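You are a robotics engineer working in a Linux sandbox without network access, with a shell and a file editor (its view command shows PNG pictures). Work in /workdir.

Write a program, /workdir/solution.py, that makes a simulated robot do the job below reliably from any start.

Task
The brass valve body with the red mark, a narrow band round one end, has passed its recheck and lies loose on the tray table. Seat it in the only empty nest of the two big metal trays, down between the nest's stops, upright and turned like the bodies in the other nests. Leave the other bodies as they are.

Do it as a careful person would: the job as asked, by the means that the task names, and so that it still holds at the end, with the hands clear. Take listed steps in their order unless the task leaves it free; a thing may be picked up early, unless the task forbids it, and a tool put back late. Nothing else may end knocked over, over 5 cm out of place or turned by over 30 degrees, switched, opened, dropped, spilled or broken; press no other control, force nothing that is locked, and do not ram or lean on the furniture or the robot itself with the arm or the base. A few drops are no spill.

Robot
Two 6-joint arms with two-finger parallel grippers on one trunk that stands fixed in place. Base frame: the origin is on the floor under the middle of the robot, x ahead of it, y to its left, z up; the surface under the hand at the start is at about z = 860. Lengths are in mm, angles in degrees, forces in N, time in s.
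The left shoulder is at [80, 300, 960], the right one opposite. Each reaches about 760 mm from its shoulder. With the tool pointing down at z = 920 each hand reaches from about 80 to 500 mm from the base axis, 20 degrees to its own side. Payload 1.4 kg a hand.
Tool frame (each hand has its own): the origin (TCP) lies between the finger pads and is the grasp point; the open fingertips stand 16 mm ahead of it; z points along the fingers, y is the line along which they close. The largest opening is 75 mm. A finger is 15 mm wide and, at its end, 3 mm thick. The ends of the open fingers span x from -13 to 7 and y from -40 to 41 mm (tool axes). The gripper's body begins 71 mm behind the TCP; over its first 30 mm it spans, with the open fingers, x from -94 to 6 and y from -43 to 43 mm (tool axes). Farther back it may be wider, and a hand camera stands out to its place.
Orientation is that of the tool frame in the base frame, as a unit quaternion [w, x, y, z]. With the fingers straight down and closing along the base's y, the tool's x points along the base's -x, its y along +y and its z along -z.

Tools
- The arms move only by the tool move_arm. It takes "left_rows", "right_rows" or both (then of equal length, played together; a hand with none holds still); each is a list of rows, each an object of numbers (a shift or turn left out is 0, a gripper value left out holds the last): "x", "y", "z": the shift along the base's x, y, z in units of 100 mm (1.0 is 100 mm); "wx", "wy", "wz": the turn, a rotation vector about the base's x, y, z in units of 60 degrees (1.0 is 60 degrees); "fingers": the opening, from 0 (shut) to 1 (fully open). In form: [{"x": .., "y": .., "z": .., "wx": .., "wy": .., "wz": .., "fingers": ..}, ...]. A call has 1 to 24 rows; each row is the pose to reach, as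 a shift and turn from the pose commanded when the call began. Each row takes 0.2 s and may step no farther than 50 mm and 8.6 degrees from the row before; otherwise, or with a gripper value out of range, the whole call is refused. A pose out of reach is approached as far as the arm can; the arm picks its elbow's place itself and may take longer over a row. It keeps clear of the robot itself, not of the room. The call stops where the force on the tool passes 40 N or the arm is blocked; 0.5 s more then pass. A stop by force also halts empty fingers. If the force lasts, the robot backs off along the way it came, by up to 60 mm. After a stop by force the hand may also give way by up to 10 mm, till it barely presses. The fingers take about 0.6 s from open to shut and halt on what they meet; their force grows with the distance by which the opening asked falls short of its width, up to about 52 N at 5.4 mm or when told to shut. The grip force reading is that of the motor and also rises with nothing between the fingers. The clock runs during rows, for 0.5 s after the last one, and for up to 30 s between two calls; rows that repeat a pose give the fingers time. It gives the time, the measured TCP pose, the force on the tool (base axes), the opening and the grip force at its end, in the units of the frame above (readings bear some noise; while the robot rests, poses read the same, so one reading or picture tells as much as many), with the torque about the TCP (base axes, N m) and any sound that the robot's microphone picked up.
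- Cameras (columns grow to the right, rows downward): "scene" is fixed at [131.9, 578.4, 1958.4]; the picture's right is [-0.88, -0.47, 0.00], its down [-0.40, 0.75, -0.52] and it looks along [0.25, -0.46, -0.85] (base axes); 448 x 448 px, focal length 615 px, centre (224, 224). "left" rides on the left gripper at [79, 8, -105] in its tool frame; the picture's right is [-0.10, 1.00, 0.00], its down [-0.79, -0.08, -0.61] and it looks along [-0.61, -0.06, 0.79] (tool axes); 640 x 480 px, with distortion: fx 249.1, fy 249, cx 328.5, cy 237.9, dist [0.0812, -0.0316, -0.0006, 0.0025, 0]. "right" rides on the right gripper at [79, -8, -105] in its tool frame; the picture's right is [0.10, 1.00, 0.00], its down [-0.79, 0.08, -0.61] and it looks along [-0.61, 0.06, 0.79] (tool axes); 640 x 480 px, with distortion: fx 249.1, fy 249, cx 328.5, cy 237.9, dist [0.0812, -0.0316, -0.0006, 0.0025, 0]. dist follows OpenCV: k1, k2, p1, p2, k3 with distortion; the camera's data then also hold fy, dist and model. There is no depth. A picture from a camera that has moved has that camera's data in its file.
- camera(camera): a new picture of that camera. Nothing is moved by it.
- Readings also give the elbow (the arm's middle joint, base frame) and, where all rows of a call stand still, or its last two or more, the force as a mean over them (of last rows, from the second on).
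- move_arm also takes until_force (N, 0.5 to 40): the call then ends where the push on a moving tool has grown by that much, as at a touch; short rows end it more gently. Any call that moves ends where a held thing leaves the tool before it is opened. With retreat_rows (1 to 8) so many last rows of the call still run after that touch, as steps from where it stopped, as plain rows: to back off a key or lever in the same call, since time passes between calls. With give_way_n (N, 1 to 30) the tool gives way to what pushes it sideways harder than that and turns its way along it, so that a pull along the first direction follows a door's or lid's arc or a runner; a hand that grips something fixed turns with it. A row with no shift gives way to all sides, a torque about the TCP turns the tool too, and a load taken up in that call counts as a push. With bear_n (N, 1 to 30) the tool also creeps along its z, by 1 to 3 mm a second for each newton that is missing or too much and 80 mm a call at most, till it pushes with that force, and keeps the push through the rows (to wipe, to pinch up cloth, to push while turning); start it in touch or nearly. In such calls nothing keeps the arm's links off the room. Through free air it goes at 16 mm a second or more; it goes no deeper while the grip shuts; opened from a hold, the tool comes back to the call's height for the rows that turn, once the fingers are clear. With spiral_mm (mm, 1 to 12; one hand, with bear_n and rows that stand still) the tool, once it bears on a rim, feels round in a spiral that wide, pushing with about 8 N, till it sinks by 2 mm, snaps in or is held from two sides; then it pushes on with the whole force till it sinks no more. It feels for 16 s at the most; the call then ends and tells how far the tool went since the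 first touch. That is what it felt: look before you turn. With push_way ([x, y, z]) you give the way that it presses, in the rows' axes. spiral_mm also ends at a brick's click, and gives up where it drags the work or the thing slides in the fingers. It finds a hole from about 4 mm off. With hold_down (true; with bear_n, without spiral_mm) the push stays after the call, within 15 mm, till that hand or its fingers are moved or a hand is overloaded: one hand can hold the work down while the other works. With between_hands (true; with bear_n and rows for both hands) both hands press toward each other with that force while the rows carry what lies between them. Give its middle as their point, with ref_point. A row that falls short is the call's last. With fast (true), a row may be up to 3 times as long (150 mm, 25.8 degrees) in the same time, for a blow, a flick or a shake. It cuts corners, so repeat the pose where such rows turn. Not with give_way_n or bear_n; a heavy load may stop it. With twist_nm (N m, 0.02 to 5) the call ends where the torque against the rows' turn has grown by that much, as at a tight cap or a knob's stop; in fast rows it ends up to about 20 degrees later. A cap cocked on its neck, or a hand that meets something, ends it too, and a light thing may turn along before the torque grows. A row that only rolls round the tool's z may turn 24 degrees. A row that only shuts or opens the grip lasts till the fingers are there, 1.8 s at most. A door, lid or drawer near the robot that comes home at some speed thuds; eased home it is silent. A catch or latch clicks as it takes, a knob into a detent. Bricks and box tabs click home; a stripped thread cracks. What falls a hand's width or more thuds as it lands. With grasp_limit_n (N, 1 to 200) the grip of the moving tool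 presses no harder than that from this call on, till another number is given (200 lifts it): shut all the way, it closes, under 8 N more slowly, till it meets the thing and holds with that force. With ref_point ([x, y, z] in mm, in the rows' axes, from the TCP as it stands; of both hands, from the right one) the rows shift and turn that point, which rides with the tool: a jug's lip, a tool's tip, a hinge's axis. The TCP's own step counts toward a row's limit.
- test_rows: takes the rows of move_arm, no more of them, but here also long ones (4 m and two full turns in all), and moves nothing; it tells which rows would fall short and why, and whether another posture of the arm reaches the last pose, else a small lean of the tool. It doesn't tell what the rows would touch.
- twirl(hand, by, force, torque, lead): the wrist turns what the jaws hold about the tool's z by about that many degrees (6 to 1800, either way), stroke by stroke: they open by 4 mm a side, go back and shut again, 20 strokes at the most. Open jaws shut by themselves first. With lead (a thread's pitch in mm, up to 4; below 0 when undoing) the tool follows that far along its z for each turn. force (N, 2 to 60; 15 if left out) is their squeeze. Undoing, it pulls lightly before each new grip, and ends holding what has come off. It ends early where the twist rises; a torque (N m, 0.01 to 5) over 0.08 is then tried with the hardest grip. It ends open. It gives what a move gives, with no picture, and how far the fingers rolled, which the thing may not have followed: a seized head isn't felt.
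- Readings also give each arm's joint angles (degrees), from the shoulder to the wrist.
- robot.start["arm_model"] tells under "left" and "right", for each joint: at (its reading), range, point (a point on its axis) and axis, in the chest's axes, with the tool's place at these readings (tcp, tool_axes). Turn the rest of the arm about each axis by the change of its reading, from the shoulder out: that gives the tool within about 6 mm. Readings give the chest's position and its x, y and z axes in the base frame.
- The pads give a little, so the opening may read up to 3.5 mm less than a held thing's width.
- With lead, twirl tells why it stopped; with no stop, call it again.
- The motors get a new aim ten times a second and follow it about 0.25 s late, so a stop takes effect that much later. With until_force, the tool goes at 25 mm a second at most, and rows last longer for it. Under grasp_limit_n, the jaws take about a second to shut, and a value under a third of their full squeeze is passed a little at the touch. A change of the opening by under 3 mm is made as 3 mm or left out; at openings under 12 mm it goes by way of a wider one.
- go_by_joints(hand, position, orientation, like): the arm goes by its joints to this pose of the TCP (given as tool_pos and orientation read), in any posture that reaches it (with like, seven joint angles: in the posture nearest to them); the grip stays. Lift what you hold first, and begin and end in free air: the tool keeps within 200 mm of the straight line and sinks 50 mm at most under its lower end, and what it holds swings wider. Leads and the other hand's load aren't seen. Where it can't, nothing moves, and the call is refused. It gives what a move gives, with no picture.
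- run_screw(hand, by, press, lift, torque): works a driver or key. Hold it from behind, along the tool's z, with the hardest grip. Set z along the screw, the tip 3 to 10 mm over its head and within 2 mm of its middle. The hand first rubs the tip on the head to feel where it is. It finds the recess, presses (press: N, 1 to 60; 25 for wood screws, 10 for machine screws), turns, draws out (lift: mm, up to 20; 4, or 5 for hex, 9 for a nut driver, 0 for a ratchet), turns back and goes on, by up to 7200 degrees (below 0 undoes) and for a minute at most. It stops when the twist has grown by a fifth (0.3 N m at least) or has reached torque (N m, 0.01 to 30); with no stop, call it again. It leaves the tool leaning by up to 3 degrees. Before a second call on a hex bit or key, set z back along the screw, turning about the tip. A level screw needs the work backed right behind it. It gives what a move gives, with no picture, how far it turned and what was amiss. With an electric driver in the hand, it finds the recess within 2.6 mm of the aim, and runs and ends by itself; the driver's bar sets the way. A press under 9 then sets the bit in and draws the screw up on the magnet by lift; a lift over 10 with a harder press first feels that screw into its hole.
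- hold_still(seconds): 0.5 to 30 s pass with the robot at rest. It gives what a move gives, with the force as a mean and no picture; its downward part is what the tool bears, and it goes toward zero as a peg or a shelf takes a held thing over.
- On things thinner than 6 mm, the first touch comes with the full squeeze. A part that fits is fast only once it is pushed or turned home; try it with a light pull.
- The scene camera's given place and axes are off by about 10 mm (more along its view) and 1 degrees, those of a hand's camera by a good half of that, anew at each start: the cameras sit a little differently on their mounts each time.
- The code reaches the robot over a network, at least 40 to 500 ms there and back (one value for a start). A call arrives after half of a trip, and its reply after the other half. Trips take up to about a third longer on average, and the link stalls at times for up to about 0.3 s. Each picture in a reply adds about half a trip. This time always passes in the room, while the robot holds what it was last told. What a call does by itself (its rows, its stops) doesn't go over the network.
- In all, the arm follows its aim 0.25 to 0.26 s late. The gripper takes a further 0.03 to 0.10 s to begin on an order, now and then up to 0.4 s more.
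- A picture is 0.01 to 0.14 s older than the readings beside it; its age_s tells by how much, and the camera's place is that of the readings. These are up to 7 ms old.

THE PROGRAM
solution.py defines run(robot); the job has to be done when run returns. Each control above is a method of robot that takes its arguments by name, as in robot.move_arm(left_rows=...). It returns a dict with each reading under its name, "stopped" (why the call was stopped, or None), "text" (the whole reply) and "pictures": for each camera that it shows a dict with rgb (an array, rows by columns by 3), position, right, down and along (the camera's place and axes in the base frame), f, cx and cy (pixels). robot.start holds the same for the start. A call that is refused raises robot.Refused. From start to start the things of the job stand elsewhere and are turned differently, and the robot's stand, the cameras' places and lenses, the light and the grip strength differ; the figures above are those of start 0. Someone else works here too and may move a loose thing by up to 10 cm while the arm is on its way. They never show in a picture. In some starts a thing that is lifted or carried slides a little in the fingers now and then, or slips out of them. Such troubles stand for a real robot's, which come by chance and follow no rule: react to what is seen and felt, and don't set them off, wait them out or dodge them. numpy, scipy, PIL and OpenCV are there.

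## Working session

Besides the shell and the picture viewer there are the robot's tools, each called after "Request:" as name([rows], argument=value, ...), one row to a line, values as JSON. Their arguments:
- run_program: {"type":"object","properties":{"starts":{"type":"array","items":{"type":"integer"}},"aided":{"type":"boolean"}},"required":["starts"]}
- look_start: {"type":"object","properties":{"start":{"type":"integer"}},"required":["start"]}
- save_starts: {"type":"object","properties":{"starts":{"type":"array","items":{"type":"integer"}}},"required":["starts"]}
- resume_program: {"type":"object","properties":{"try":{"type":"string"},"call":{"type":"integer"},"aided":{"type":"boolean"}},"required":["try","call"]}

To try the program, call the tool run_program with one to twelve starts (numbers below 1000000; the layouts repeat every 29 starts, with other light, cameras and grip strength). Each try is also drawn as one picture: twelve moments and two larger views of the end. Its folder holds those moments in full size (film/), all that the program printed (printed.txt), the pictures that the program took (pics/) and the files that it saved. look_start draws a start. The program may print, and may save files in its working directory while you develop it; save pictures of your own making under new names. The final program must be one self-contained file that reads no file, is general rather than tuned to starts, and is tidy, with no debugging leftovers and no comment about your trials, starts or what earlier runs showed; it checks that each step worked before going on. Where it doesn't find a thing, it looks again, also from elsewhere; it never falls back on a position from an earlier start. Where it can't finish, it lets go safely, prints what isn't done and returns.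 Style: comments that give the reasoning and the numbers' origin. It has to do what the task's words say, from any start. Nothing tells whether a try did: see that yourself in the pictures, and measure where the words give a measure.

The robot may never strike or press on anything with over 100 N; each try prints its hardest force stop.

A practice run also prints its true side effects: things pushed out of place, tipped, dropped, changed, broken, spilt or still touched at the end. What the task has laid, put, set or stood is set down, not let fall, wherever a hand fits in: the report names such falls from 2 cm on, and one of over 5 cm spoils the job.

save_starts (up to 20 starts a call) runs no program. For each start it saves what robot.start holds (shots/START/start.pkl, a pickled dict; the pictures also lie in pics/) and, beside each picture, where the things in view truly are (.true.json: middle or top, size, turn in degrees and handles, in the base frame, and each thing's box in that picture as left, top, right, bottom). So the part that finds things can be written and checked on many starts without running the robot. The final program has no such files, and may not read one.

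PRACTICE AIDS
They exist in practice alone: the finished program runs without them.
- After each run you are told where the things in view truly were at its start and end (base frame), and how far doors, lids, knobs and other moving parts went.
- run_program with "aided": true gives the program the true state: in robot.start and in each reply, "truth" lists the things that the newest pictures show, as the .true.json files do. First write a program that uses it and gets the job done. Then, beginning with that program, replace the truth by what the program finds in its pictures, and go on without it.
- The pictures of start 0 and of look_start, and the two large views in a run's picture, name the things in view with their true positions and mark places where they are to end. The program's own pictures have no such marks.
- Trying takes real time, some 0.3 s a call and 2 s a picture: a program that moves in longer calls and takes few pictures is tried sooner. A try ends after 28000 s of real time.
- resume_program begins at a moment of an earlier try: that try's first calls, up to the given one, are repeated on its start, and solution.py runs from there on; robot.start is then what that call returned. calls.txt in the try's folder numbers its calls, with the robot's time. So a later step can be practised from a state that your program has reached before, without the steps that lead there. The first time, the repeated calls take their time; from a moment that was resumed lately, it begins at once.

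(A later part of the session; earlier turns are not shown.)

```bash
cd /workdir; cat src/a_vision.py
```

```text
"""Seat the red-marked brass valve body in the empty nest of the trays.

The nest lies too far out for a hand that points straight down, so the body is
taken by its upright port with a leaning hand.  Where no single grip serves both
the body's place and the nest, the body is first set down nearer and turned.
The arms' readings are off by degrees, so every grip and every set-down is aimed
by fitting models of the body and the nests to the hand camera's pictures.

Lengths are in mm and poses are 4x4 matrices.  The body's frame has its origin
under the upright port, on the surface that the body rests on, x toward the red
band and the branch along -y.  A nest's frame is that of a body seated in it.
"""
from collections import namedtuple

import cv2
import numpy as np
from numpy.linalg import inv, norm
from scipy.ndimage import map_coordinates, maximum_filter
from scipy.optimize import least_squares
from scipy.spatial import ConvexHull
from scipy.spatial.transform import Rotation

TABLE_Z = 860.0          # from the robot's description
TRAY_Z = TABLE_Z + 20.0  # the trays' top
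# Sizes of the body and the trays, measured in calibrated close-up pictures.
BODY_TOP = 50.6          # the upright port's rim
TUBE_Z = 11.3            # the axis of the run and the branch
STOP_TOP = 8.0           # the stops leave about 5 mm round a seated body
PITCH = np.array([70.0, -44.55])  # nests lie at PITCH * (i, j), with i + j even
NEIGHBOURS = PITCH * np.array([(1, 1), (1, -1), (-1, 1), (-1, -1), (0, 2), (0, -2)])
TRAY_MARGIN = 56.0       # from the front row of nests to the tray's edge
TABLE_MARGIN = 400.0     # and to the table's edge, with 50 mm for the scene camera's error


# ---------------------------------------------------------------- poses

def pose(R, p):
    R, p = np.asarray(R, float), np.asarray(p, float)
    T = np.zeros(np.broadcast_shapes(R.shape[:-2], p.shape[:-1]) + (4, 4))
    T[..., :3, :3], T[..., :3, 3], T[..., 3, 3] = R, p, 1
    return T


def euler(order, *angles):
    """Rotation matrices from angles in degrees, broadcast against each other."""
    a = np.stack(np.broadcast_arrays(*angles), -1).astype(float)
    R = Rotation.from_euler(order, a.reshape(-1, len(order)), degrees=True)
    return R.as_matrix().reshape(a.shape[:-1] + (3, 3))


def shift(x=0.0, y=0.0, z=0.0):
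    return pose(np.eye(3), [x, y, z])


def upright(p, yaw):
    return pose(euler("Z", yaw), p)


def yaw_of(T):
    return np.degrees(np.arctan2(T[1, 0] - T[0, 1], T[0, 0] + T[1, 1]))


def tilt_of(T):
    return np.degrees(np.arccos(np.clip(T[2, 2], -1, 1)))


def apply(T, X):
    return np.asarray(X, float) @ np.swapaxes(T[..., :3, :3], -1, -2) + (
        T[:3, 3] if T.ndim == 2 else T[..., None, :3, 3])


def nudge(d):
    """The pose of a shift (mm) and a rotation vector (degrees) in one 6-vector."""
    return pose(Rotation.from_rotvec(d[..., 3:], degrees=True).as_matrix(), d[..., :3])


def turned_about(point, rotvec):
    return shift(*point) @ nudge(np.r_[0.0, 0, 0, rotvec]) @ shift(*np.negative(point))


def offset(A, B):
    """The 6-vector d with A @ nudge(d) == B."""
    D = inv(A) @ B
    return np.r_[D[:3, 3], Rotation.from_matrix(D[:3, :3]).as_rotvec(degrees=True)]


def near(A, B, mm, degrees):
    d = offset(A, B)
    return norm(d[:3]) < mm and norm(d[3:]) < degrees


# ---------------------------------------------------------------- models

# What a surface looks like.  Each face of a steel stop counts on from STEEL.
NOTHING, THREAD, CASTING, BORE, BAND, END_FACE, HAND, STEEL = range(8)
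EDGE_STEP = 2.0  # spacing of the points along a model's edges


class Round:
    """A frustum from s[0] to s[1] along an axis; its far end may show a bore."""

    def __init__(self, origin, axis, s, r, kind, bore=0.0):
        self.origin, self.axis = np.array(origin, float), np.array(axis, float)
        self.s, self.r, self.kind, self.bore = s, np.broadcast_to(r, 2), kind, bore
        u = np.cross(self.axis, [1, 0, 0] if axis[2] else [0, 0, 1])
        a = np.linspace(0, 2 * np.pi, int(66 / EDGE_STEP), endpoint=False)
        out = np.outer(np.cos(a), u) + np.outer(np.sin(a), np.cross(self.axis, u))
        rings = list(zip(self.s, self.r)) + ([(s[1], bore)] if bore else [])
        self.points = np.vstack([self.origin + at * self.axis + radius * out for at, radius in rings])
        self.tangents = np.tile(np.cross(self.axis, out), (len(rings), 1))

    def hit(self, eye, rays):
        (s0, s1), (r0, r1) = self.s, self.r
        taper = (r1 - r0) / (s1 - s0)
        eye_s, ray_s = (eye - self.origin) @ self.axis, rays @ self.axis
        eye_r = eye - self.origin - eye_s * self.axis
        ray_r = rays - ray_s[:, None] * self.axis
        radius = r0 + taper * (eye_s - s0)
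        a = (ray_r ** 2).sum(1) - (taper * ray_s) ** 2
        b = ray_r @ eye_r - taper * ray_s * radius
        kind = np.full(len(rays), self.kind)
        with np.errstate(all="ignore"):
            t = (-b - np.sqrt(b * b - a * (eye_r @ eye_r - radius ** 2))) / a
            s = eye_s + t * ray_s
            t = np.where((s >= s0) & (s <= s1) & (t > 0), t, np.inf)
            if not s0 <= eye_s <= s1:
                end = int(eye_s > s1)
                t_end = (self.s[end] - eye_s) / ray_s
                r_end = norm(eye_r + t_end[:, None] * ray_r, axis=1)
                on_end = (r_end <= self.r[end]) & (t_end > 0) & (t_end < t)
                t = np.where(on_end, t_end, t)
                if end and self.bore:
                    kind[on_end] = np.where(r_end[on_end] < self.bore, BORE, END_FACE)
        return t, kind

    def edges(self, eye):
        """The rims and, for a cylinder, the two lines where the sight grazes it."""
        if self.r[0] != self.r[1]:
            return self.points, self.tangents
        out = eye - self.origin - (eye - self.origin) @ self.axis * self.axis
        cos = min(self.r[0] / norm(out), 1.0)
        out, side = out / norm(out), np.cross(self.axis, out / norm(out))
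        line = self.origin + np.outer(np.arange(self.s[0] + 1, self.s[1], EDGE_STEP), self.axis)
        limbs = [line + self.r[0] * (cos * out + k * np.sqrt(1 - cos ** 2) * side) for k in (-1, 1)]
        return (np.vstack([self.points] + limbs),
                np.vstack([self.tangents, np.tile(self.axis, (2 * len(line), 1))]))


class Convex:
    """The convex hull of some corners."""

    def __init__(self, corners, kind):
        self.planes = np.unique(ConvexHull(corners).equations.round(6), axis=0)
        self.kind = kind

    def hit(self, eye, rays):
        slope = rays @ self.planes[:, :3].T
        with np.errstate(all="ignore"):
            t = -(self.planes[:, :3] @ eye + self.planes[:, 3]) / slope
        enter = np.where(slope < 0, t, -np.inf)
        first, leave = enter.max(1), np.where(slope >= 0, t, np.inf).min(1)
        kind = self.kind + enter.argmax(1) * (self.kind == STEEL)
        return np.where((first < leave) & (first > 0), first, np.inf), kind


def along_lines(lines, step):
    """Points and tangents along straight pieces given by their two ends."""
    points, tangents = [], []
    for a, b in np.array(lines, float):
        n = max(1, round(norm(b - a) / step))
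        points.append(a + np.outer((np.arange(n) + 0.5) / n, b - a))
        tangents.append(np.tile((b - a) / norm(b - a), (n, 1)))
    return np.vstack(points), np.vstack(tangents)


class Prism(Convex):
    """An upright prism over a convex outline."""

    def __init__(self, outline, z, kind):
        low, high = (np.c_[outline, np.full(len(outline), level)] for level in z)
        super().__init__(np.vstack([low, high]), kind)
        self.lines = along_lines([*zip(low, np.roll(low, 1, 0)), *zip(high, np.roll(high, 1, 0)),
                                  *zip(low, high)], EDGE_STEP)

    def edges(self, eye):
        return self.lines


HUB = np.array([0, 0, TUBE_Z])
HEXAGON = euler("Z", np.arange(30, 360, 60))[:, :2, 0] * 15.8


def body_model():
    """Three like threaded tubes, and the upright port with its hexagon."""
    parts = []
    foot, up = (0, 0, 0), (0, 0, 1)
    for axis in ((1, 0, 0), (-1, 0, 0), (0, -1, 0)):
        parts += [Round(HUB, axis, (0, 21.4), 10.5, CASTING),
                  Round(HUB, axis, (21.4, 25), 10.5, THREAD),
                  Round(HUB, axis, (25, 36.3), 11.25, THREAD),
                  Round(HUB, axis, (36.3, 38), (11.25, 10), THREAD, bore=6.9)]
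    return parts + [Round(foot, up, (3, 27.3), 12.5, CASTING),
                    Prism(HEXAGON, (27.3, 34.9), CASTING),
                    Round(foot, up, (34.9, 39.3), 11.8, THREAD),
                    Round(foot, up, (39.3, 48.8), 14, THREAD),
                    Round(foot, up, (48.8, BODY_TOP), (14, 11.8), THREAD, bore=10.15)]


PLAIN_BODY = body_model()
RED_BAND = Round(HUB, (1, 0, 0), (25, 28.8), 11.7, BAND)
MARKED_BODY = PLAIN_BODY + [RED_BAND]
# Seen from the side, the hexagon has a dark seam under it; that shows a held body's tilt.
SEAM = Prism(HEXAGON, (26.7, 27.3), BORE)
# A nest is a bar behind the run and a wedge on each side of the branch.
BAR = np.array([(-20.5, 17), (20.5, 17), (20.5, 21.3), (-20.5, 21.3)])
WEDGE = np.array([(16.5, -16.5), (28.5, -16.5), (28.5, -19), (19, -27.5), (16.5, -27.5)])
STOPS = [Prism(outline, (0, STOP_TOP), STEEL)
         for outline in (BAR, WEDGE, WEDGE * [-1, 1])]
FULL_NEST = PLAIN_BODY + STOPS
BODY_MIDDLE = np.array([0, 0, 20.0])

# A model with its pose; a ball of this radius round BODY_MIDDLE holds all of it.
Thing = namedtuple("Thing", "parts pose radius", defaults=[48.0])


def placed(T, things):
    return [thing._replace(pose=T @ thing.pose) for thing in things]


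def hand_model(opening):
    """The fingers and the gripper in the tool frame, a little too big, to mask them out."""
    face = np.array([(7, 18), (-9, 16), (-16, 7), (-96, -71), (7, -71)])
    thickness = 7 + (18 - face[:, 1]) * 0.3
    fingers = [Convex(np.vstack([np.c_[face[:, 0], side * (opening / 2 - 2 + k * thickness), face[:, 1]]
                                 for k in (0, 1)]), HAND) for side in (-1, 1)]
    gripper = Convex([(x, y, z) for x in (-96, 12) for y in (-55, 55) for z in (-200, -58)], HAND)
    return Thing(fingers + [gripper], np.eye(4), np.inf)


def cast(things, rays):
    """Depth and kind of what each ray from the camera meets first."""
    depth, kind = np.full(len(rays), np.inf), np.full(len(rays), NOTHING)
    unit = rays / norm(rays, axis=1)[:, None]
    for thing in things:
        middle = apply(thing.pose, BODY_MIDDLE)
        close = np.nonzero(middle @ middle - (unit @ middle) ** 2 < thing.radius ** 2)[0]
        eye, local = inv(thing.pose)[:3, 3], rays[close] @ thing.pose[:3, :3]
        for part in thing.parts if len(close) else ():
            t, k = part.hit(eye, local)
            first = t < depth[close]
            depth[close[first]], kind[close[first]] = t[first], k[first]
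    return depth, kind


# ---------------------------------------------------------------- pictures

class View:
    """A picture with its camera and the colour cues drawn from it."""

    def __init__(self, picture):
        axes = np.array([picture["right"], picture["down"], picture["along"]]).T
        self.pose = pose(Rotation.from_matrix(axes).as_matrix(), picture["position"])
        self.focal = np.array([picture["f"], picture.get("fy", picture["f"])])
        self.centre = np.array([picture["cx"], picture["cy"]]) - 0.5
        self.distortion = np.array(picture.get("dist", np.zeros(5)), float)
        rgb = cv2.GaussianBlur(np.asarray(picture["rgb"], np.float32), (0, 0), 0.6) + 8
        self.size = np.array(rgb.shape[1::-1])
        self.light = rgb.mean(2)
        r, g, b = np.moveaxis(rgb * self.white_balance(rgb), 2, 0)
        # Ratios tell what a pixel is, whatever the light: on grey steel both are 0, log(g/b)
        # is 0.3 on threads and 0.6 on the casting, and log(r/g) is over 0.6 on the band.
        self.yellow, self.red = np.log(g / b), np.log(r / g)
        self.brass = np.clip(np.maximum(self.yellow - 0.07, self.red - 0.3) / 0.12, 0, 1)
        # Differences mix linearly across a blurred edge, so they tell where it lies.
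        self.yellow_step, self.red_step = g - b, r - g

    def white_balance(self, rgb):
        """Gains that make the bare table and trays grey."""
        grid = np.stack(np.meshgrid(np.arange(300, 800, 6), np.arange(-400, 250, 6), TABLE_Z), -1)
        uv = self.project(apply(inv(self.pose), grid.reshape(-1, 3)))
        u, v = uv[self.shows(uv)].astype(int).T
        pixels = rgb[v, u] if len(u) > 300 else rgb[::5, ::5].reshape(-1, 3)
        ratios = np.log(pixels[:, [1]] / pixels)[pixels.mean(1) >= np.percentile(pixels.mean(1), 30)]
        # Brass is yellower than any bare surface, so the bluer part of the sample is bare.
        bare = ratios[ratios[:, 2] <= np.percentile(ratios[:, 2], 25) + 0.08]
        return np.exp(np.median(bare, 0)).astype(np.float32)

    def project(self, X):
        z = np.maximum(X[..., 2], 1e-3)
        x, y = np.clip(X[..., 0] / z, -1.6, 1.6), np.clip(X[..., 1] / z, -1.6, 1.6)
        k1, k2, p1, p2, k3 = self.distortion
        r2 = np.minimum(x * x + y * y, 3.0)
        gain = 1 + r2 * (k1 + r2 * (k2 + r2 * k3))
        return self.centre + self.focal * np.stack(
            [x * gain + 2 * p1 * x * y + p2 * (r2 + 2 * x * x),
             y * gain + p1 * (r2 + 2 * y * y) + 2 * p2 * x * y], -1)

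    def rays(self, uv):
        X = np.c_[(uv - self.centre) / self.focal, np.ones(len(uv))]
        for _ in range(8):
            X[:, :2] += (uv - self.project(X)) / self.focal
        return X

    def shows(self, uv, margin=1):
        return ((uv > margin) & (uv < self.size - 1 - margin)).all(-1)

    def pixels(self, uv):
        return np.moveaxis(np.clip(uv + 0.5, 0, self.size - 1).astype(int), -1, 0)

    def sample(self, image, uv):
        return map_coordinates(image, [uv[..., 1], uv[..., 0]], order=1, mode="nearest")

    def image_normals(self, X, tangents):
        uv = self.project(X)
        along = self.project(X + 0.1 * tangents) - uv
        return uv, np.c_[along[:, 1], -along[:, 0]] / (norm(along, axis=1)[:, None] + 1e-9)

    def slopes(self, image, uv, normals, radius):
        """The image's slope across edge points, at half-pixel steps out to radius."""
        across = np.arange(-radius - 1, radius + 1.01, 0.5)[:, None, None] * normals[:, None, None]
        sideways = np.array([-1, 0, 1])[:, None] * (normals[:, ::-1] * [-1, 1])[:, None, None]
        profile = self.sample(image, uv[:, None, None] + across + sideways).mean(2)
        return profile[:, 2:] - profile[:, :-2]


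def strongest(slopes, radius):
    """Offset and weight of the best peak in each row of slopes; 1 is a clear edge."""
    at = np.arange(-radius, radius + 0.01, 0.5)
    left, mid, right = slopes[:, :-2], slopes[:, 1:-1], slopes[:, 2:]
    peaks = np.where((mid > left) & (mid >= right), np.sqrt(np.maximum(mid, 0)), 0)
    pick = np.arange(len(mid)), (peaks * np.exp(-0.5 * (at / radius) ** 2)).argmax(1)
< truncated lines 332-377 >
...* (radius <= 3)
    for kind, cue in ((BORE, -light / 15), (BAND, red / 9)):
        touches = (kinds == kind).any(0)
        slopes[touches] = (cue * rise(kinds == kind))[touches]
    return (*strongest(slopes, radius), steel)


def solve_step(view, T, X, normals, found, weights, radius, prior, spread):
    """Move T so that the points X meet their edges; outliers count little."""
    uv = view.project(apply(T, X))
    J = np.stack([((view.project(apply(T @ nudge(d), X)) - uv) * normals).sum(1) * 100
                  for d in np.eye(6) / 100], 1)
    # Neighbouring edge points err together, so the prior is weighed against groups of ten.
    pull, back, d = 10 / np.asarray(spread, float) ** 2, offset(T, prior), np.zeros(6)
    for _ in range(6):
        w = weights / (1 + ((found - J @ d) / (radius / 4)) ** 2) * 4 / radius
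        d = np.linalg.solve((J.T * w) @ J + np.diag(pull), (J.T * w) @ found + pull * back)
    return T @ nudge(d), (weights > 0) & (abs(found - J @ d) < 1.0)


# support: the share of the brass edges that were met; steel: that of the first thing's stops.
Fit = namedtuple("Fit", "pose support steel")


def fit_edges(view, T, things, others, radii, spread=(15, 15, 15, 8, 8, 8), prior=None):
    """Refine T, the pose of things in the camera, searching ever closer to their edges."""
    prior = T if prior is None else prior
    for radius in radii:
        X, uv, normals, kinds = visible_edges(view, T, things, others)
        if len(X) < 30:
            return Fit(T, 0.0, 0.0)
        found, weights, steel = match_edges(view, uv, normals, kinds, radius)
        # The stops are exact, while each seated body lies a little its own way; close to
        # the camera that makes several pixels.
        trust = np.where(steel, 3, np.minimum(apply(T, X)[:, 2] / T[2, 3], 1) ** 2)
        T, met = solve_step(view, T, X, normals, found, weights * trust, radius, prior, spread)
    own = steel & (abs(X[:, :2]) < 30).all(1)
    return Fit(T, trust[met & ~steel].sum() / max(trust[~steel].sum(), 30), met[own].sum() / max(own.sum(), 10))


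def stop_shifts(view, T, things, others):
    """The two shifts of T, by up to 10 mm, that best lay the stops on edges in the picture."""
    X, _, normals, kinds = visible_edges(view, T, things, others)
    steel = ((kinds >= STEEL) | (kinds == NOTHING)).all(0) & (norm(X[:, :2], axis=1) < 110)
    if steel.sum() < 20:
        return []
    X, normals = apply(T, X[steel]), normals[steel]
    bare = 1 - cv2.dilate(view.brass, np.ones((3, 3)))
    down, right = np.gradient(cv2.GaussianBlur(np.log(view.light), (0, 0), 1.0)) * bare
    span = np.arange(-10, 10.1, 0.5)
    tries = np.stack(np.meshgrid(span, span, span[::4], indexing="ij"), -1)
    u, v = view.pixels(view.project(X + tries[..., None, :]))
    # Capped, so that many faint edges outweigh a few strong ones.
    score = np.minimum(abs(right[v, u] * normals[:, 0] + down[v, u] * normals[:, 1]), 0.04).mean(-1)
    peaks = score == maximum_filter(score, (7, 7, 5))
    return [shift(*d) @ T for d in tries[peaks][np.argsort(-score[peaks])[:2]]]


def fit_mask(view, T, things, others, spread, ground=None):
    """Bring T roughly into place by a random search that lays the model's brass on the picture's.

    Bare points are taken on the plane that the things stand on, where ground(points) holds.
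    """
    rng = np.random.default_rng(0)
    spread, prior = np.asarray(spread, float), T
    step = 3 if len(things) == 1 else 6
    grid = np.stack(np.meshgrid(*(np.arange(2, n, step) for n in view.size)), -1)
    rays = view.rays(grid.reshape(-1, 2).astype(float))
    for blur, scale in ((4, 1.0), (2, 0.4)):
        depth, kind = cast(placed(T, things), rays)
        hidden = cast(others, rays)[0] < np.minimum(depth, 1e6)
        brass = (kind != NOTHING) & (kind < HAND)
        mask, box = brass.reshape(grid.shape[:2]).astype(np.uint8), np.ones((7, 7))
        use = (cv2.dilate(mask, box) != cv2.erode(mask, box)).ravel() & ~hidden
        to_ground = (T[:3, 3] @ T[:3, 2]) / (rays @ T[:3, 2] - 1e-9)
        depth = np.where(brass, depth, to_ground)
        X = apply(inv(T), rays * depth[:, None])
        use &= brass | ((depth > 0) & (ground(X) if ground else norm(X, axis=1) < 200))
        if use.sum() < 30:
            return T
        X, label = X[use], np.where(brass[use], 1.0, -1.0)
        image = 2 * view.brass - 1
        covered = cv2.resize((hidden & ~brass).reshape(mask.shape).astype(np.uint8), None, fx=step, fy=step)
        image[:covered.shape[0], :covered.shape[1]] *= 1 - covered[:image.shape[0], :image.shape[1]]
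        image = cv2.GaussianBlur(image, (0, 0), blur)
        mean, cov = np.zeros(6), np.diag((spread * scale) ** 2)
        for _ in range(14):
            tries = rng.multivariate_normal(mean, cov, 250)
            uv = view.project(apply(T @ nudge(tries), X))
            u, v = view.pixels(uv)
            score = (image[v, u] * view.shows(uv) * label).mean(1)
            score -= 0.004 * (((tries + offset(prior, T)) / spread) ** 2).sum(1)
            best = tries[np.argsort(-score)[:25]]
            mean, cov = best.mean(0), 0.6 * np.cov(best.T) + 0.3 * cov
        T = T @ nudge(mean)
    return T


def overlap(view, T, thing, others):
    """How well the outline of a body at T covers the brass round about it: 1 at best."""
    middle = apply(T, BODY_MIDDLE)
    span = np.linspace(-55, 55, 45)
    uv = view.project(middle + np.stack(np.meshgrid(span, span, 0), -1).reshape(-1, 3))
    uv = uv[view.shows(uv)]
    rays, brass = view.rays(uv), view.sample(view.brass, uv)
    own, other = cast(placed(T, [thing]), rays)[0], cast(others, rays)[0]
    return brass[own < other].sum() / ((own < other).sum() + brass[np.isinf(own) & np.isinf(other)].sum() + 1)


def band_share(view, T, others):
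    """The share of red where the band of a body at T should show; None if too little of it does."""
    ring = view.project(apply(T, RED_BAND.points))
    grid = np.stack(np.meshgrid(*np.linspace(ring.min(0) - 2, ring.max(0) + 2, 40).T), -1)
    uv = grid.reshape(-1, 2)
    band = (cast([Thing(MARKED_BODY, T)] + others, view.rays(uv))[1] == BAND) & view.shows(uv)
    # Slivers are left out: blur or a small misfit would wipe out their colour.
    band = cv2.erode(band.reshape(40, 40).astype(np.uint8), np.ones((3, 3))) > 0
    return (view.sample(view.red, grid[band]) > 0.45).mean() if band.sum() >= 60 else None


# ---------------------------------------------------------------- searching

def body_candidates(view, camera, places, count):
    """The upright poses, at the given places, that look most like a body standing free."""
    ends = np.array([(38, 0, TUBE_Z), (-38, 0, TUBE_Z), (0, -38, TUBE_Z), (0, 0, BODY_TOP)])
    solid = np.vstack([HUB + k * (ends - HUB) for k in (0.4, 0.6, 0.8)])
    free = np.array([(r * np.cos(a), r * np.sin(a), TUBE_Z)
                     for r, n in ((27, 16), (36, 16), (52, 12)) for a in np.arange(n) * 2 * np.pi / n])
    to_camera = inv(camera)

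    def brass_at(X):
        uv = view.project(X)
        return np.where(view.shows(uv), view.sample(view.brass, uv), 0.4)

    def score(T):
        T = to_camera @ T
        inside, outside = apply(T, solid), apply(T, free)
        # A free point counts unless the sight to it passes through the body.
        sight = outside / norm(outside, axis=-1, keepdims=True)
        core = np.concatenate([inside, apply(T, np.vstack([HUB + 0.95 * (ends - HUB), HUB]))], 1)
        miss = (core ** 2).sum(-1)[:, None] - (sight @ core.transpose(0, 2, 1)) ** 2
        clear = miss.min(-1) > 16.0 ** 2
        bare = (brass_at(outside) * clear).sum(1) / np.maximum(clear.sum(1), 1)
        return brass_at(inside).mean(1) - 1.5 * bare

    column = brass_at(apply(to_camera, places[:, None] + [(0, 0, z) for z in (12, 26, 40)])).mean(1)
    ring = brass_at(apply(to_camera, places[:, None] + 1.3 * free[-12:])).mean(1)
    likely = np.argsort(ring - column)[:300]
    places = places[likely[column[likely] > 0.5]]
    if not len(places):
        return []
    poses = upright(places[:, None], np.arange(0, 360, 12.0)).reshape(-1, 4, 4)
    scores, best = score(poses), []
    while len(best) < count and scores.max() > 0.4:
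        best.append(poses[scores.argmax()])
        scores[(norm(poses[:, :2, 3] - best[-1][:2, 3], axis=1) < 25)
               & (poses[:, :3, 0] @ best[-1][:3, 0] > 0.75)] = -1
    return best


def find_ports(view):
    """Where the upright ports of the seated bodies are: a dark brown disc in a bright rim."""
    xs, ys = np.arange(400, 1150, 2.0), np.arange(-750, 600, 2.0)
    grid = np.stack(np.meshgrid(xs, ys, TRAY_Z + BODY_TOP), -1)[:, :, 0]
    uv = view.project(apply(inv(view.pose), grid))
    r = np.hypot(*np.mgrid[-7:8, -7:8]) * 2
    disc, rim = (m / m.sum() for m in (r < 7, (r > 10.5) & (r < 14)))
    brown = cv2.filter2D(view.sample(view.yellow + view.red, uv), -1, disc - rim)
    dark = cv2.filter2D(view.sample(np.log(view.light), uv), -1, rim - disc)
    score = np.sqrt(np.maximum(brown, 0) * np.maximum(dark, 0)) * view.shows(uv, 3)
    score *= cv2.filter2D(view.sample(view.brass, uv), -1, disc + rim) > 0.8
    peaks = (score == maximum_filter(score, 21)) & (score > max(0.2, 0.45 * score.max()))
    return grid[peaks][:, :2]


def pattern_yaw(view, ports):
    """How the rows of nests run: by the steps between ports, and by where the bodies' runs point."""
    yaws = np.arange(0, 180, 0.5)
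    pairs = (ports[:, None] - ports).reshape(-1, 2)
    pairs = pairs[abs(norm(pairs, axis=1) - 86) < 12]
    turned = NEIGHBOURS @ euler("Z", yaws)[:, :2, :2].transpose(0, 2, 1)
    spacing = np.exp(-((turned[:, :, None] - pairs) ** 2).sum(-1) / 32).sum((1, 2)) / max(len(pairs), 1)
    nests = upright(np.c_[ports, np.full(len(ports), TRAY_Z)][:, None], yaws)

    def brass(points):
        uv = view.project(apply(inv(view.pose) @ nests, [(x, y, TUBE_Z + 5) for x, y in points]))
        return view.sample(view.brass, uv).mean((0, 2))

    runs = brass([(-30, 0), (-22, 0), (30, 0), (22, 0)])
    gaps = brass([(-25, 25), (25, 25), (-25, -25), (25, -25)])
    return yaws[(spacing + runs - gaps).argmax()]


def stops_showing(view, nests):
    """For poses of a nest: how much more the light changes at its three stops than on its floor."""
    edges = np.hypot(*np.gradient(np.log(view.light)))

    def level(xs, ys):
        X = apply(inv(view.pose) @ nests, [(x, y, z) for x in xs for y in ys for z in (1, STOP_TOP)])
        return view.sample(edges, view.project(X)).mean(1) + 0.01

    stops = [level(range(-15, 16, 5), (17, 21))] + [level((18 * k, 24 * k), (-18, -24)) for k in (-1, 1)]
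    # A wedge may hide behind a body, whose edges must not count for more than the bar's.
    return np.cbrt(np.prod(np.minimum(stops, stops[0]), 0)) / level(range(-15, 16, 5), (2, 6))


def floor_is_bare(view, nest):
    """Whether the picture shows a nest's floor where the run would lie, and no brass on it."""
    floor = view.project(apply(inv(view.pose) @ nest, [(x, 5, 8) for x in (-24, -12, 0, 12, 24)]))
    return view.shows(floor).all() and view.sample(view.brass, floor).mean() < 0.6


def nest_candidates(view):
    """Gaps in the pattern of seated bodies that show stops, best first."""
    ports = find_ports(view)
    if len(ports) < 2:
        return []
    yaw = pattern_yaw(view, ports)
    turn = euler("Z", yaw)[:2, :2]
    proposed = (ports[:, None] + NEIGHBOURS @ turn.T).reshape(-1, 2)
    proposed = proposed[norm(proposed[:, None] - ports, axis=2).min(1) > 30]
    slack = np.array([(x, y, 0) for x in range(-4, 5) for y in range(-4, 5)])
    found = []
    while len(proposed):
        same = norm(proposed - proposed[0], axis=1) < 14
        site, proposed = np.r_[proposed[same].mean(0), TRAY_Z], proposed[~same]
        # A gap in a row that holds bodies is likelier than a site beyond the last row.
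        in_row = (abs((ports - site[:2]) @ turn) < [200, 15]).all(1).any()
        for nests in (upright(site + slack, yaw), upright(site + slack, yaw + 180)):
            showing = stops_showing(view, nests)
            nest = nests[showing.argmax()]
            if floor_is_bare(view, nest):
                found.append((np.log(showing.max()) + 0.3 * min(same.sum(), 3) + 0.6 * in_row, nest))
    found.sort(key=lambda item: -item[0])
    return [nest for _, nest in found[:4]]


def filled_sites(view, nest):
    """The sites (i, j) round a nest that show a body and hang together with it."""
    solid = np.array([(x, 0, TUBE_Z) for x in (-26, -16, 0, 16, 26)] + [(0, -18, TUBE_Z), (0, 0, 28)])
    sites, tried = [(0, 0)], {(0, 0)}
    for site in sites:
        for i, j in ((np.array(site) + NEIGHBOURS / PITCH).round().astype(int)).tolist():
            if (i, j) not in tried and max(abs(i), abs(j)) <= 4:
                tried.add((i, j))
                uv = view.project(apply(inv(view.pose) @ nest @ shift(*PITCH * (i, j)), solid))
                shown = view.shows(uv)
                if shown.sum() >= 3 and view.sample(view.brass, uv[shown]).mean() > 0.35:
                    sites.append((i, j))
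    return sites[1:]


def tray_model(sites):
    return [Thing(STOPS, np.eye(4))] + [Thing(FULL_NEST, shift(*PITCH * site)) for site in sites]


# The outline of the open finger at +y as its hand's camera sees it (tool frame), from
# the inner edge's root over the tip to the outer edge's root; measured in pictures.
FINGER_OUTLINE = np.array([
    (-27.5, 37.5, -15.1), (-20.2, 37.5, -3.3), (-13.1, 37.5, 5.9), (-7.2, 37.5, 12.5), (-2, 37.5, 15.2),
    (2.1, 37.5, 15.3), (4.3, 38.7, 16), (4.3, 40.3, 16), (5, 41, 10.7), (5, 42.1, 4.8), (5, 43.5, -4),
    (5, 46.5, -15.7), (5, 51.8, -28.7), (5, 57.3, -41.8)])


def fit_mount(views, mount):
    """Where the camera truly sits on the hand, from the open fingers' dark outline.

    Over several pictures the background averages out while the fingers stay.
    """
    view, light = views[0], np.log(np.mean([v.light for v in views], 0))
    outlines = FINGER_OUTLINE, FINGER_OUTLINE[::-1] * [1, -1, 1]
    X, tangents = along_lines([pair for o in outlines for pair in zip(o, o[1:])], 1.0)
    T = prior = inv(mount)
    normals = view.image_normals(apply(T, X), tangents @ T[:3, :3].T)[1]
    # The camera sits some 5 mm off, more along its view: try all such shifts first.
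    span = np.arange(-9, 9.1, 0.75)
    tries = pose(np.eye(3), np.stack(np.meshgrid(span, span, np.arange(-15, 16, 3.0)), -1).reshape(-1, 3)) @ T
    uv = view.project(apply(tries, X[::3]))
    rise = view.sample(light, uv + 1.5 * normals[::3]) - view.sample(light, uv - 1.5 * normals[::3])
    T = tries[np.clip(rise, -0.3, 0.3).mean(1).argmax()]
    for radius in (4, 3, 2, 2):
        found, weights = strongest(view.slopes(light, view.project(apply(T, X)), normals, radius) / 0.08, radius)
        T, met = solve_step(view, T, X, normals, found, weights, radius, prior, (15, 15, 15, 1.5, 1.5, 1.5))
    return inv(T) if met.mean() > 0.5 else None
```

```bash
cd /workdir; cat src/b_arm.py
```

```text
# ---------------------------------------------------------------- the arms

# Link sizes and joint ranges, from robot.start["arm_model"].  The six angles used here are
# swing, shoulder, the bends of elbow and wrist (0 is straight), wrist yaw and roll.
SHOULDER_OUT = 20.0
LINKS = np.array([263.9, 252.3, 74.0])
WRIST_IN_TOOL = np.array([-44.0, 0, -166.4])
LOWEST = np.array([-140, -88, 0, -74, -88, -118])
HIGHEST = np.array([140, 118, 161, 101, 88, 118])
# Friction makes a moving joint trail its command by about this much, measured by steps to and
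# fro with the wrist 300 mm out.  The shoulder's friction grows with the arm's leverage.
PLAY = np.array([0.14, 0.5, 0.33, 0.35, 0.24, 0.28])
# The joints' stiffness in N mm a degree, from how far they yield under the body's weight.
STIFFNESS = np.array([1400, 1400, 1400, 175, 175, 175])
DOWN = euler("Y", 180)
FULL_OPENING = 75.0


def wrist_at(q):
    """How far out from the swing axis the wrist is, and how far above the shoulder."""
    pitches = np.radians(np.cumsum(q[..., 1:4], -1))
    return SHOULDER_OUT + np.sin(pitches) @ LINKS, np.cos(pitches) @ LINKS


def forward(q):
    """The tool's pose for joint angles, in a frame on the swing axis at the shoulder's height."""
    (out, up), swing = wrist_at(q), np.radians(q[..., 0])
    wrist = np.stack([out * np.cos(swing), out * np.sin(swing), up], -1)
    R = euler("Z", q[..., 0]) @ euler("YXZ", q[..., 1:4].sum(-1), q[..., 4], q[..., 5])
    return pose(R, wrist - R @ WRIST_IN_TOOL)


def joints(T):
    """The inverse of forward, elbow up; out of reach, the elbow's bend is 0."""
    x, y, z = np.moveaxis(T[..., :3, 3] + T[..., :3, :3] @ WRIST_IN_TOOL, -1, 0)
    swing = np.degrees(np.arctan2(y, x))
    R = euler("Z", -swing) @ T[..., :3, :3]
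    pitch = np.arctan2(R[..., 0, 2], R[..., 2, 2]) % (2 * np.pi)
    yaw, roll = np.arcsin(np.clip(-R[..., 1, 2], -1, 1)), np.arctan2(R[..., 1, 0], R[..., 1, 1])
    upper, fore, wrist = LINKS
    out, up = np.hypot(x, y) - SHOULDER_OUT - wrist * np.sin(pitch), z - wrist * np.cos(pitch)
    bend = np.arccos(np.clip((out ** 2 + up ** 2 - upper ** 2 - fore ** 2) / (2 * upper * fore), -1, 1))
    shoulder = np.arctan2(out, up) - np.arctan2(fore * np.sin(bend), upper + fore * np.cos(bend))
    return np.stack([swing, *np.degrees([shoulder, bend, pitch - shoulder - bend, yaw, roll])], -1)


def leaning(p, azimuth, lean):
    """A tool pose with level jaws whose fingers lean from straight down toward an azimuth."""
    return pose(euler("ZY", azimuth, -np.asarray(lean)) @ DOWN, p)


def attitude(T):
    """A tool's azimuth, the slant of its jaws' line, and its lean."""
    return Rotation.from_matrix(T[:3, :3] @ DOWN.T).as_euler("ZXY", degrees=True) * [1, 1, -1]


def glide(A, B, step):
    """Poses from A to B, about step mm apart, that start and end gently and keep a held body level."""
    a, b = np.r_[A[:3, 3], attitude(A)], np.r_[B[:3, 3], attitude(B)]
    count = int(1.5 * max(norm((b - a)[:3]) / step, norm((b - a)[3:]) / min(step / 3, 7))) + 2
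    t = np.arange(1, count + 1)[:, None] / count
    way = a + (3 * t ** 2 - 2 * t ** 3) * (b - a)
    return pose(euler("ZXY", way[:, 3], way[:, 4], -way[:, 5]) @ DOWN, way[:, :3])


class Stuck(Exception):
    """The job cannot go on."""


class Halted(Exception):
    """The robot ended a move early: something was in the way, or the body left the hand."""


# What a hand camera saw: the joint readings, the thing's pose in the camera, the height of
# the level surface under it, and how far (degrees) the fitted tilt can be trusted.
Sighting = namedtuple("Sighting", "q pose level doubt")


class Arm:
    """One arm.  Its methods take and give true poses, as far as its calibration knows them."""

    def __init__(self, robot, side):
        self.robot, self.side = robot, side
        start = robot.start
        swing, shoulder = np.array(start["arm_model"][side]["point"][:2]) + start["chest position"]
        self.base = shift(swing[0], swing[1], shoulder[2])
        self.bias = np.zeros(6)   # true joint angles less their readings
        self.drift = np.zeros(6)  # what the commands must add, beyond play and load
        self.load = 0.0           # the weight that the commands allow for, in N
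        self.sightings, self.finger_views = [], []
        self.take(start)
        self.command = self.q
        self.given_mount = self.mount = inv(self.base @ forward(self.q)) @ View(start["pictures"][side]).pose

    def take(self, reply):
        w, x, y, z = reply[self.side + "_orientation"]
        read = pose(Rotation.from_quat([x, y, z, w]).as_matrix(), reply[self.side + "_tool_pos"])
        self.q = joints(inv(self.base) @ read)
        self.opening = reply[self.side + "_gripper_width"]

    def tool(self):
        return self.base @ forward(self.q + self.bias)

    def camera(self):
        return self.tool() @ self.mount

    def strain(self, T):
        """0 for tool poses well inside the joints' ranges, 1 near their ends, infinite beyond."""
        T = inv(self.base) @ T
        true = joints(T)
        room = np.minimum(true - self.bias - LOWEST, HIGHEST - true + self.bias)
        # Near a straight elbow, a few millimetres of reach take many degrees.
        room[..., 2] = np.minimum(room[..., 2], true[..., 2]) / 2
        # The robot won't bring the camera nearer to its own shoulder than about 100 mm.
        fits = (room > 7).all(-1) & (norm((T @ self.given_mount)[..., :2, 3], axis=-1) > 130)
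        return np.where(fits, (np.maximum(25 - room, 0) ** 2).sum(-1) / 18 ** 2, np.inf)

    def send(self, commands, **fingers):
        """Play joint commands as rows, within the robot's limits of 24 rows, 50 mm and 8.6 degrees."""
        rows = [self.command]
        for q in commands:
            d = offset(forward(rows[-1]), forward(q))
            rows += list(np.linspace(rows[-1], q, int(max(norm(d[:3]) / 45, norm(d[3:]) / 8)) + 2)[1:])
        for first in range(1, len(rows), 20):
            begin, part = forward(self.command), np.array(rows[first:first + 20])
            T = forward(part)
            turns = Rotation.from_matrix(T[:, :3, :3] @ begin[:3, :3].T).as_rotvec(degrees=True)
            values = np.c_[(T[:, :3, 3] - begin[:3, 3]) / 100, turns / 60].tolist()
            reply = self.robot.move_arm(**{self.side + "_rows": [
                dict(zip(("x", "y", "z", "wx", "wy", "wz"), row), **fingers) for row in values]})
            self.take(reply)
            self.command = part[-1]
            if reply["stopped"]:
                self.command = self.q
                raise Halted(reply["stopped"])
            if any("out of reach" in name for name in reply):
                self.command = self.q + self.lead(self.q)
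                raise Halted("a pose was out of reach")

    def lead(self, q):
        """How far the commands must lie ahead of the angles q to hold the load there."""
        rise = (forward(q + 0.01 * np.eye(6))[:, 2, 3] - forward(q)[2, 3]) / np.radians(0.01)
        return self.drift + self.load * rise / STIFFNESS

    def move(self, target, step=25, free=True):
        """Go straight to target, leading each joint by its play; a free move also learns the drift."""
        way = joints(inv(self.base) @ glide(self.tool(), target, step)) - self.bias
        way = np.clip(way, LOWEST + 3, HIGHEST - 3)
        play, commands = self.command - self.q - self.lead(self.q), []
        for q, change in zip(way, np.diff(way, axis=0, prepend=[self.q])):
            # The play is crossed within the first tenth of a degree or so of a joint's travel.
            most = PLAY * [1, wrist_at(q)[0] / 300, 1, 1, 1, 1]
            play = np.clip(play + 12 * change, -most, most)
            commands.append(q + self.lead(q) + play)
        self.send(commands)
        if free:
            learnt = np.where(abs(play) > 0.99 * most, 0.5 * (way[-1] - self.q), 0)
            self.drift = np.clip(self.drift + learnt, -2, 2)

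    def settle(self, target, step=25, mm=2.5):
        """Move, then correct by the readings what friction has left."""
        for _ in range(4):
            self.move(target, step)
            if near(self.tool(), target, mm, 1.5):
                return

    def bear(self, load):
        """Take up or hand over a weight on the spot.  A plain lift would drag the soft arm sideways."""
        self.load = load
        self.send(np.linspace(self.command, self.q + self.lead(self.q), 4)[1:])

    def set_fingers(self, share):
        self.send([self.command] * 2, fingers=share)

    def look(self):
        """A picture with the calibrated camera pose, and the hand as it stands in that picture."""
        view = View(self.robot.camera(camera=self.side)["pictures"][self.side])
        self.q = joints(inv(self.base) @ view.pose @ inv(self.given_mount))
        if self.opening > FULL_OPENING - 1 and len(self.finger_views) < 6:
            self.finger_views.append(view)
            mount = fit_mount(self.finger_views, self.given_mount)
            self.mount = self.mount if mount is None else mount
        view.pose = self.camera()
        return view, placed(inv(self.mount), [hand_model(self.opening)])

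    def seen(self, sighting, bias=None):
        """Where a sighted thing is."""
        bias = self.bias if bias is None else bias
        return self.base @ forward(sighting.q + bias) @ self.mount @ sighting.pose

    def calibrate(self, T, level, doubt):
        """Note a thing seen at T in the camera, and refit the joints' offsets so that all lie level."""
        self.sightings.append(Sighting(self.q, T, level, doubt))

        def misfit(bias):
            # The offsets are about 2 degrees.  They drift with posture, so old sightings fade.
            errors = [bias / 2]
            for age, sighting in enumerate(self.sightings[:-13:-1]):
                T = self.seen(sighting, bias)
                errors.append(np.r_[np.degrees(T[:2, 2]) / sighting.doubt, T[2, 3] - sighting.level] / (1 + age / 3))
            return np.concatenate(errors)

        self.bias = least_squares(misfit, self.bias, loss="soft_l1", f_scale=3).x
        return self.sightings[-1]
```

```bash
cd /workdir; sed -n 328,382p src/a_vision.py
```

```text
    at = np.arange(-radius, radius + 0.01, 0.5)
    left, mid, right = slopes[:, :-2], slopes[:, 1:-1], slopes[:, 2:]
    peaks = np.where((mid > left) & (mid >= right), np.sqrt(np.maximum(mid, 0)), 0)
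    pick = np.arange(len(mid)), (peaks * np.exp(-0.5 * (at / radius) ** 2)).argmax(1)
    a, b, c = left[pick], mid[pick], right[pick]
    found = at[pick[1]] + 0.25 * np.clip((a - c) / (a - 2 * b + c - 1e-9), -1, 1)
    return found, np.where((peaks[pick] > 0) & (b > 0.25), np.minimum(b, 1), 0)


def visible_edges(view, T, things, others):
    """Edge points of things (posed in the frame T) that show, with the kinds on their two sides."""
    scene = placed(T, things) + others
    X, tangents = [], []
    for thing in things:
        in_camera = T @ thing.pose
        # The rows far behind the first thing are mostly hidden, and only cost time.
        if norm(in_camera[:3, 3]) < norm(T[:3, 3]) + 130:
            eye = inv(in_camera)[:3, 3]
            for points, along in (part.edges(eye) for part in thing.parts):
                X.append(apply(in_camera, points))
                tangents.append(along @ in_camera[:3, :3].T)
    X = np.vstack(X)
    uv, normals = view.image_normals(X, np.vstack(tangents))
    keep = view.shows(uv, 5) & (X[:, 2] > 20)
    X, uv, normals = X[keep], uv[keep], normals[keep]
    depth, kinds = cast(scene, view.rays(np.vstack([uv - 0.05 * normals, uv + 0.05 * normals])))
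    depth, kinds = depth.reshape(2, -1), kinds.reshape(2, -1)
    # An end face mirrors its surroundings, so only its edge to the bore can be relied on.
    vague = (kinds == END_FACE).any(0) & ~(kinds == BORE).any(0)
    keep = ((kinds[0] != kinds[1]) & (abs(depth.min(0) - X[:, 2]) < 1.2)
            & ~vague & ~(kinds == HAND).any(0))
    return apply(inv(T), X[keep]), uv[keep], normals[keep], kinds[:, keep]


def match_edges(view, uv, normals, kinds, radius):
    """Search across each edge point in the cue that tells its two sides apart."""
    def rise(flags):
        return np.sign(np.diff(flags.astype(int), axis=0)).T

    yellowness = 2 * (kinds == CASTING) + (kinds == THREAD)
    # The divisors are the slopes, in grey levels a pixel, of a faint but clear edge.
    slopes = view.slopes(view.yellow_step, uv, normals, radius) * rise(yellowness) / 6
    red = view.slopes(view.red_step, uv, normals, radius)
    wider = view.slopes(view.light, uv, normals, radius + 0.5)
    light, ridge = wider[:, 1:-1], wider[:, :-2] - wider[:, 2:]
    steel = ((kinds >= STEEL) | (kinds == NOTHING)).all(0)
    # Steel is brighter or darker than the tray by what it mirrors, and its bevels may gleam.
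    # Its edges lie close together: it counts only once the model is near.
    gleam = ridge * (kinds >= STEEL).all(0)[:, None]
    slopes[steel] = np.maximum(abs(light), gleam)[steel] / 10 * (radius <= 3)
    for kind, cue in ((BORE, -light / 15), (BAND, red / 9)):
        touches = (kinds == kind).any(0)
        slopes[touches] = (cue * rise(kinds == kind))[touches]
    return (*strongest(slopes, radius), steel)
```

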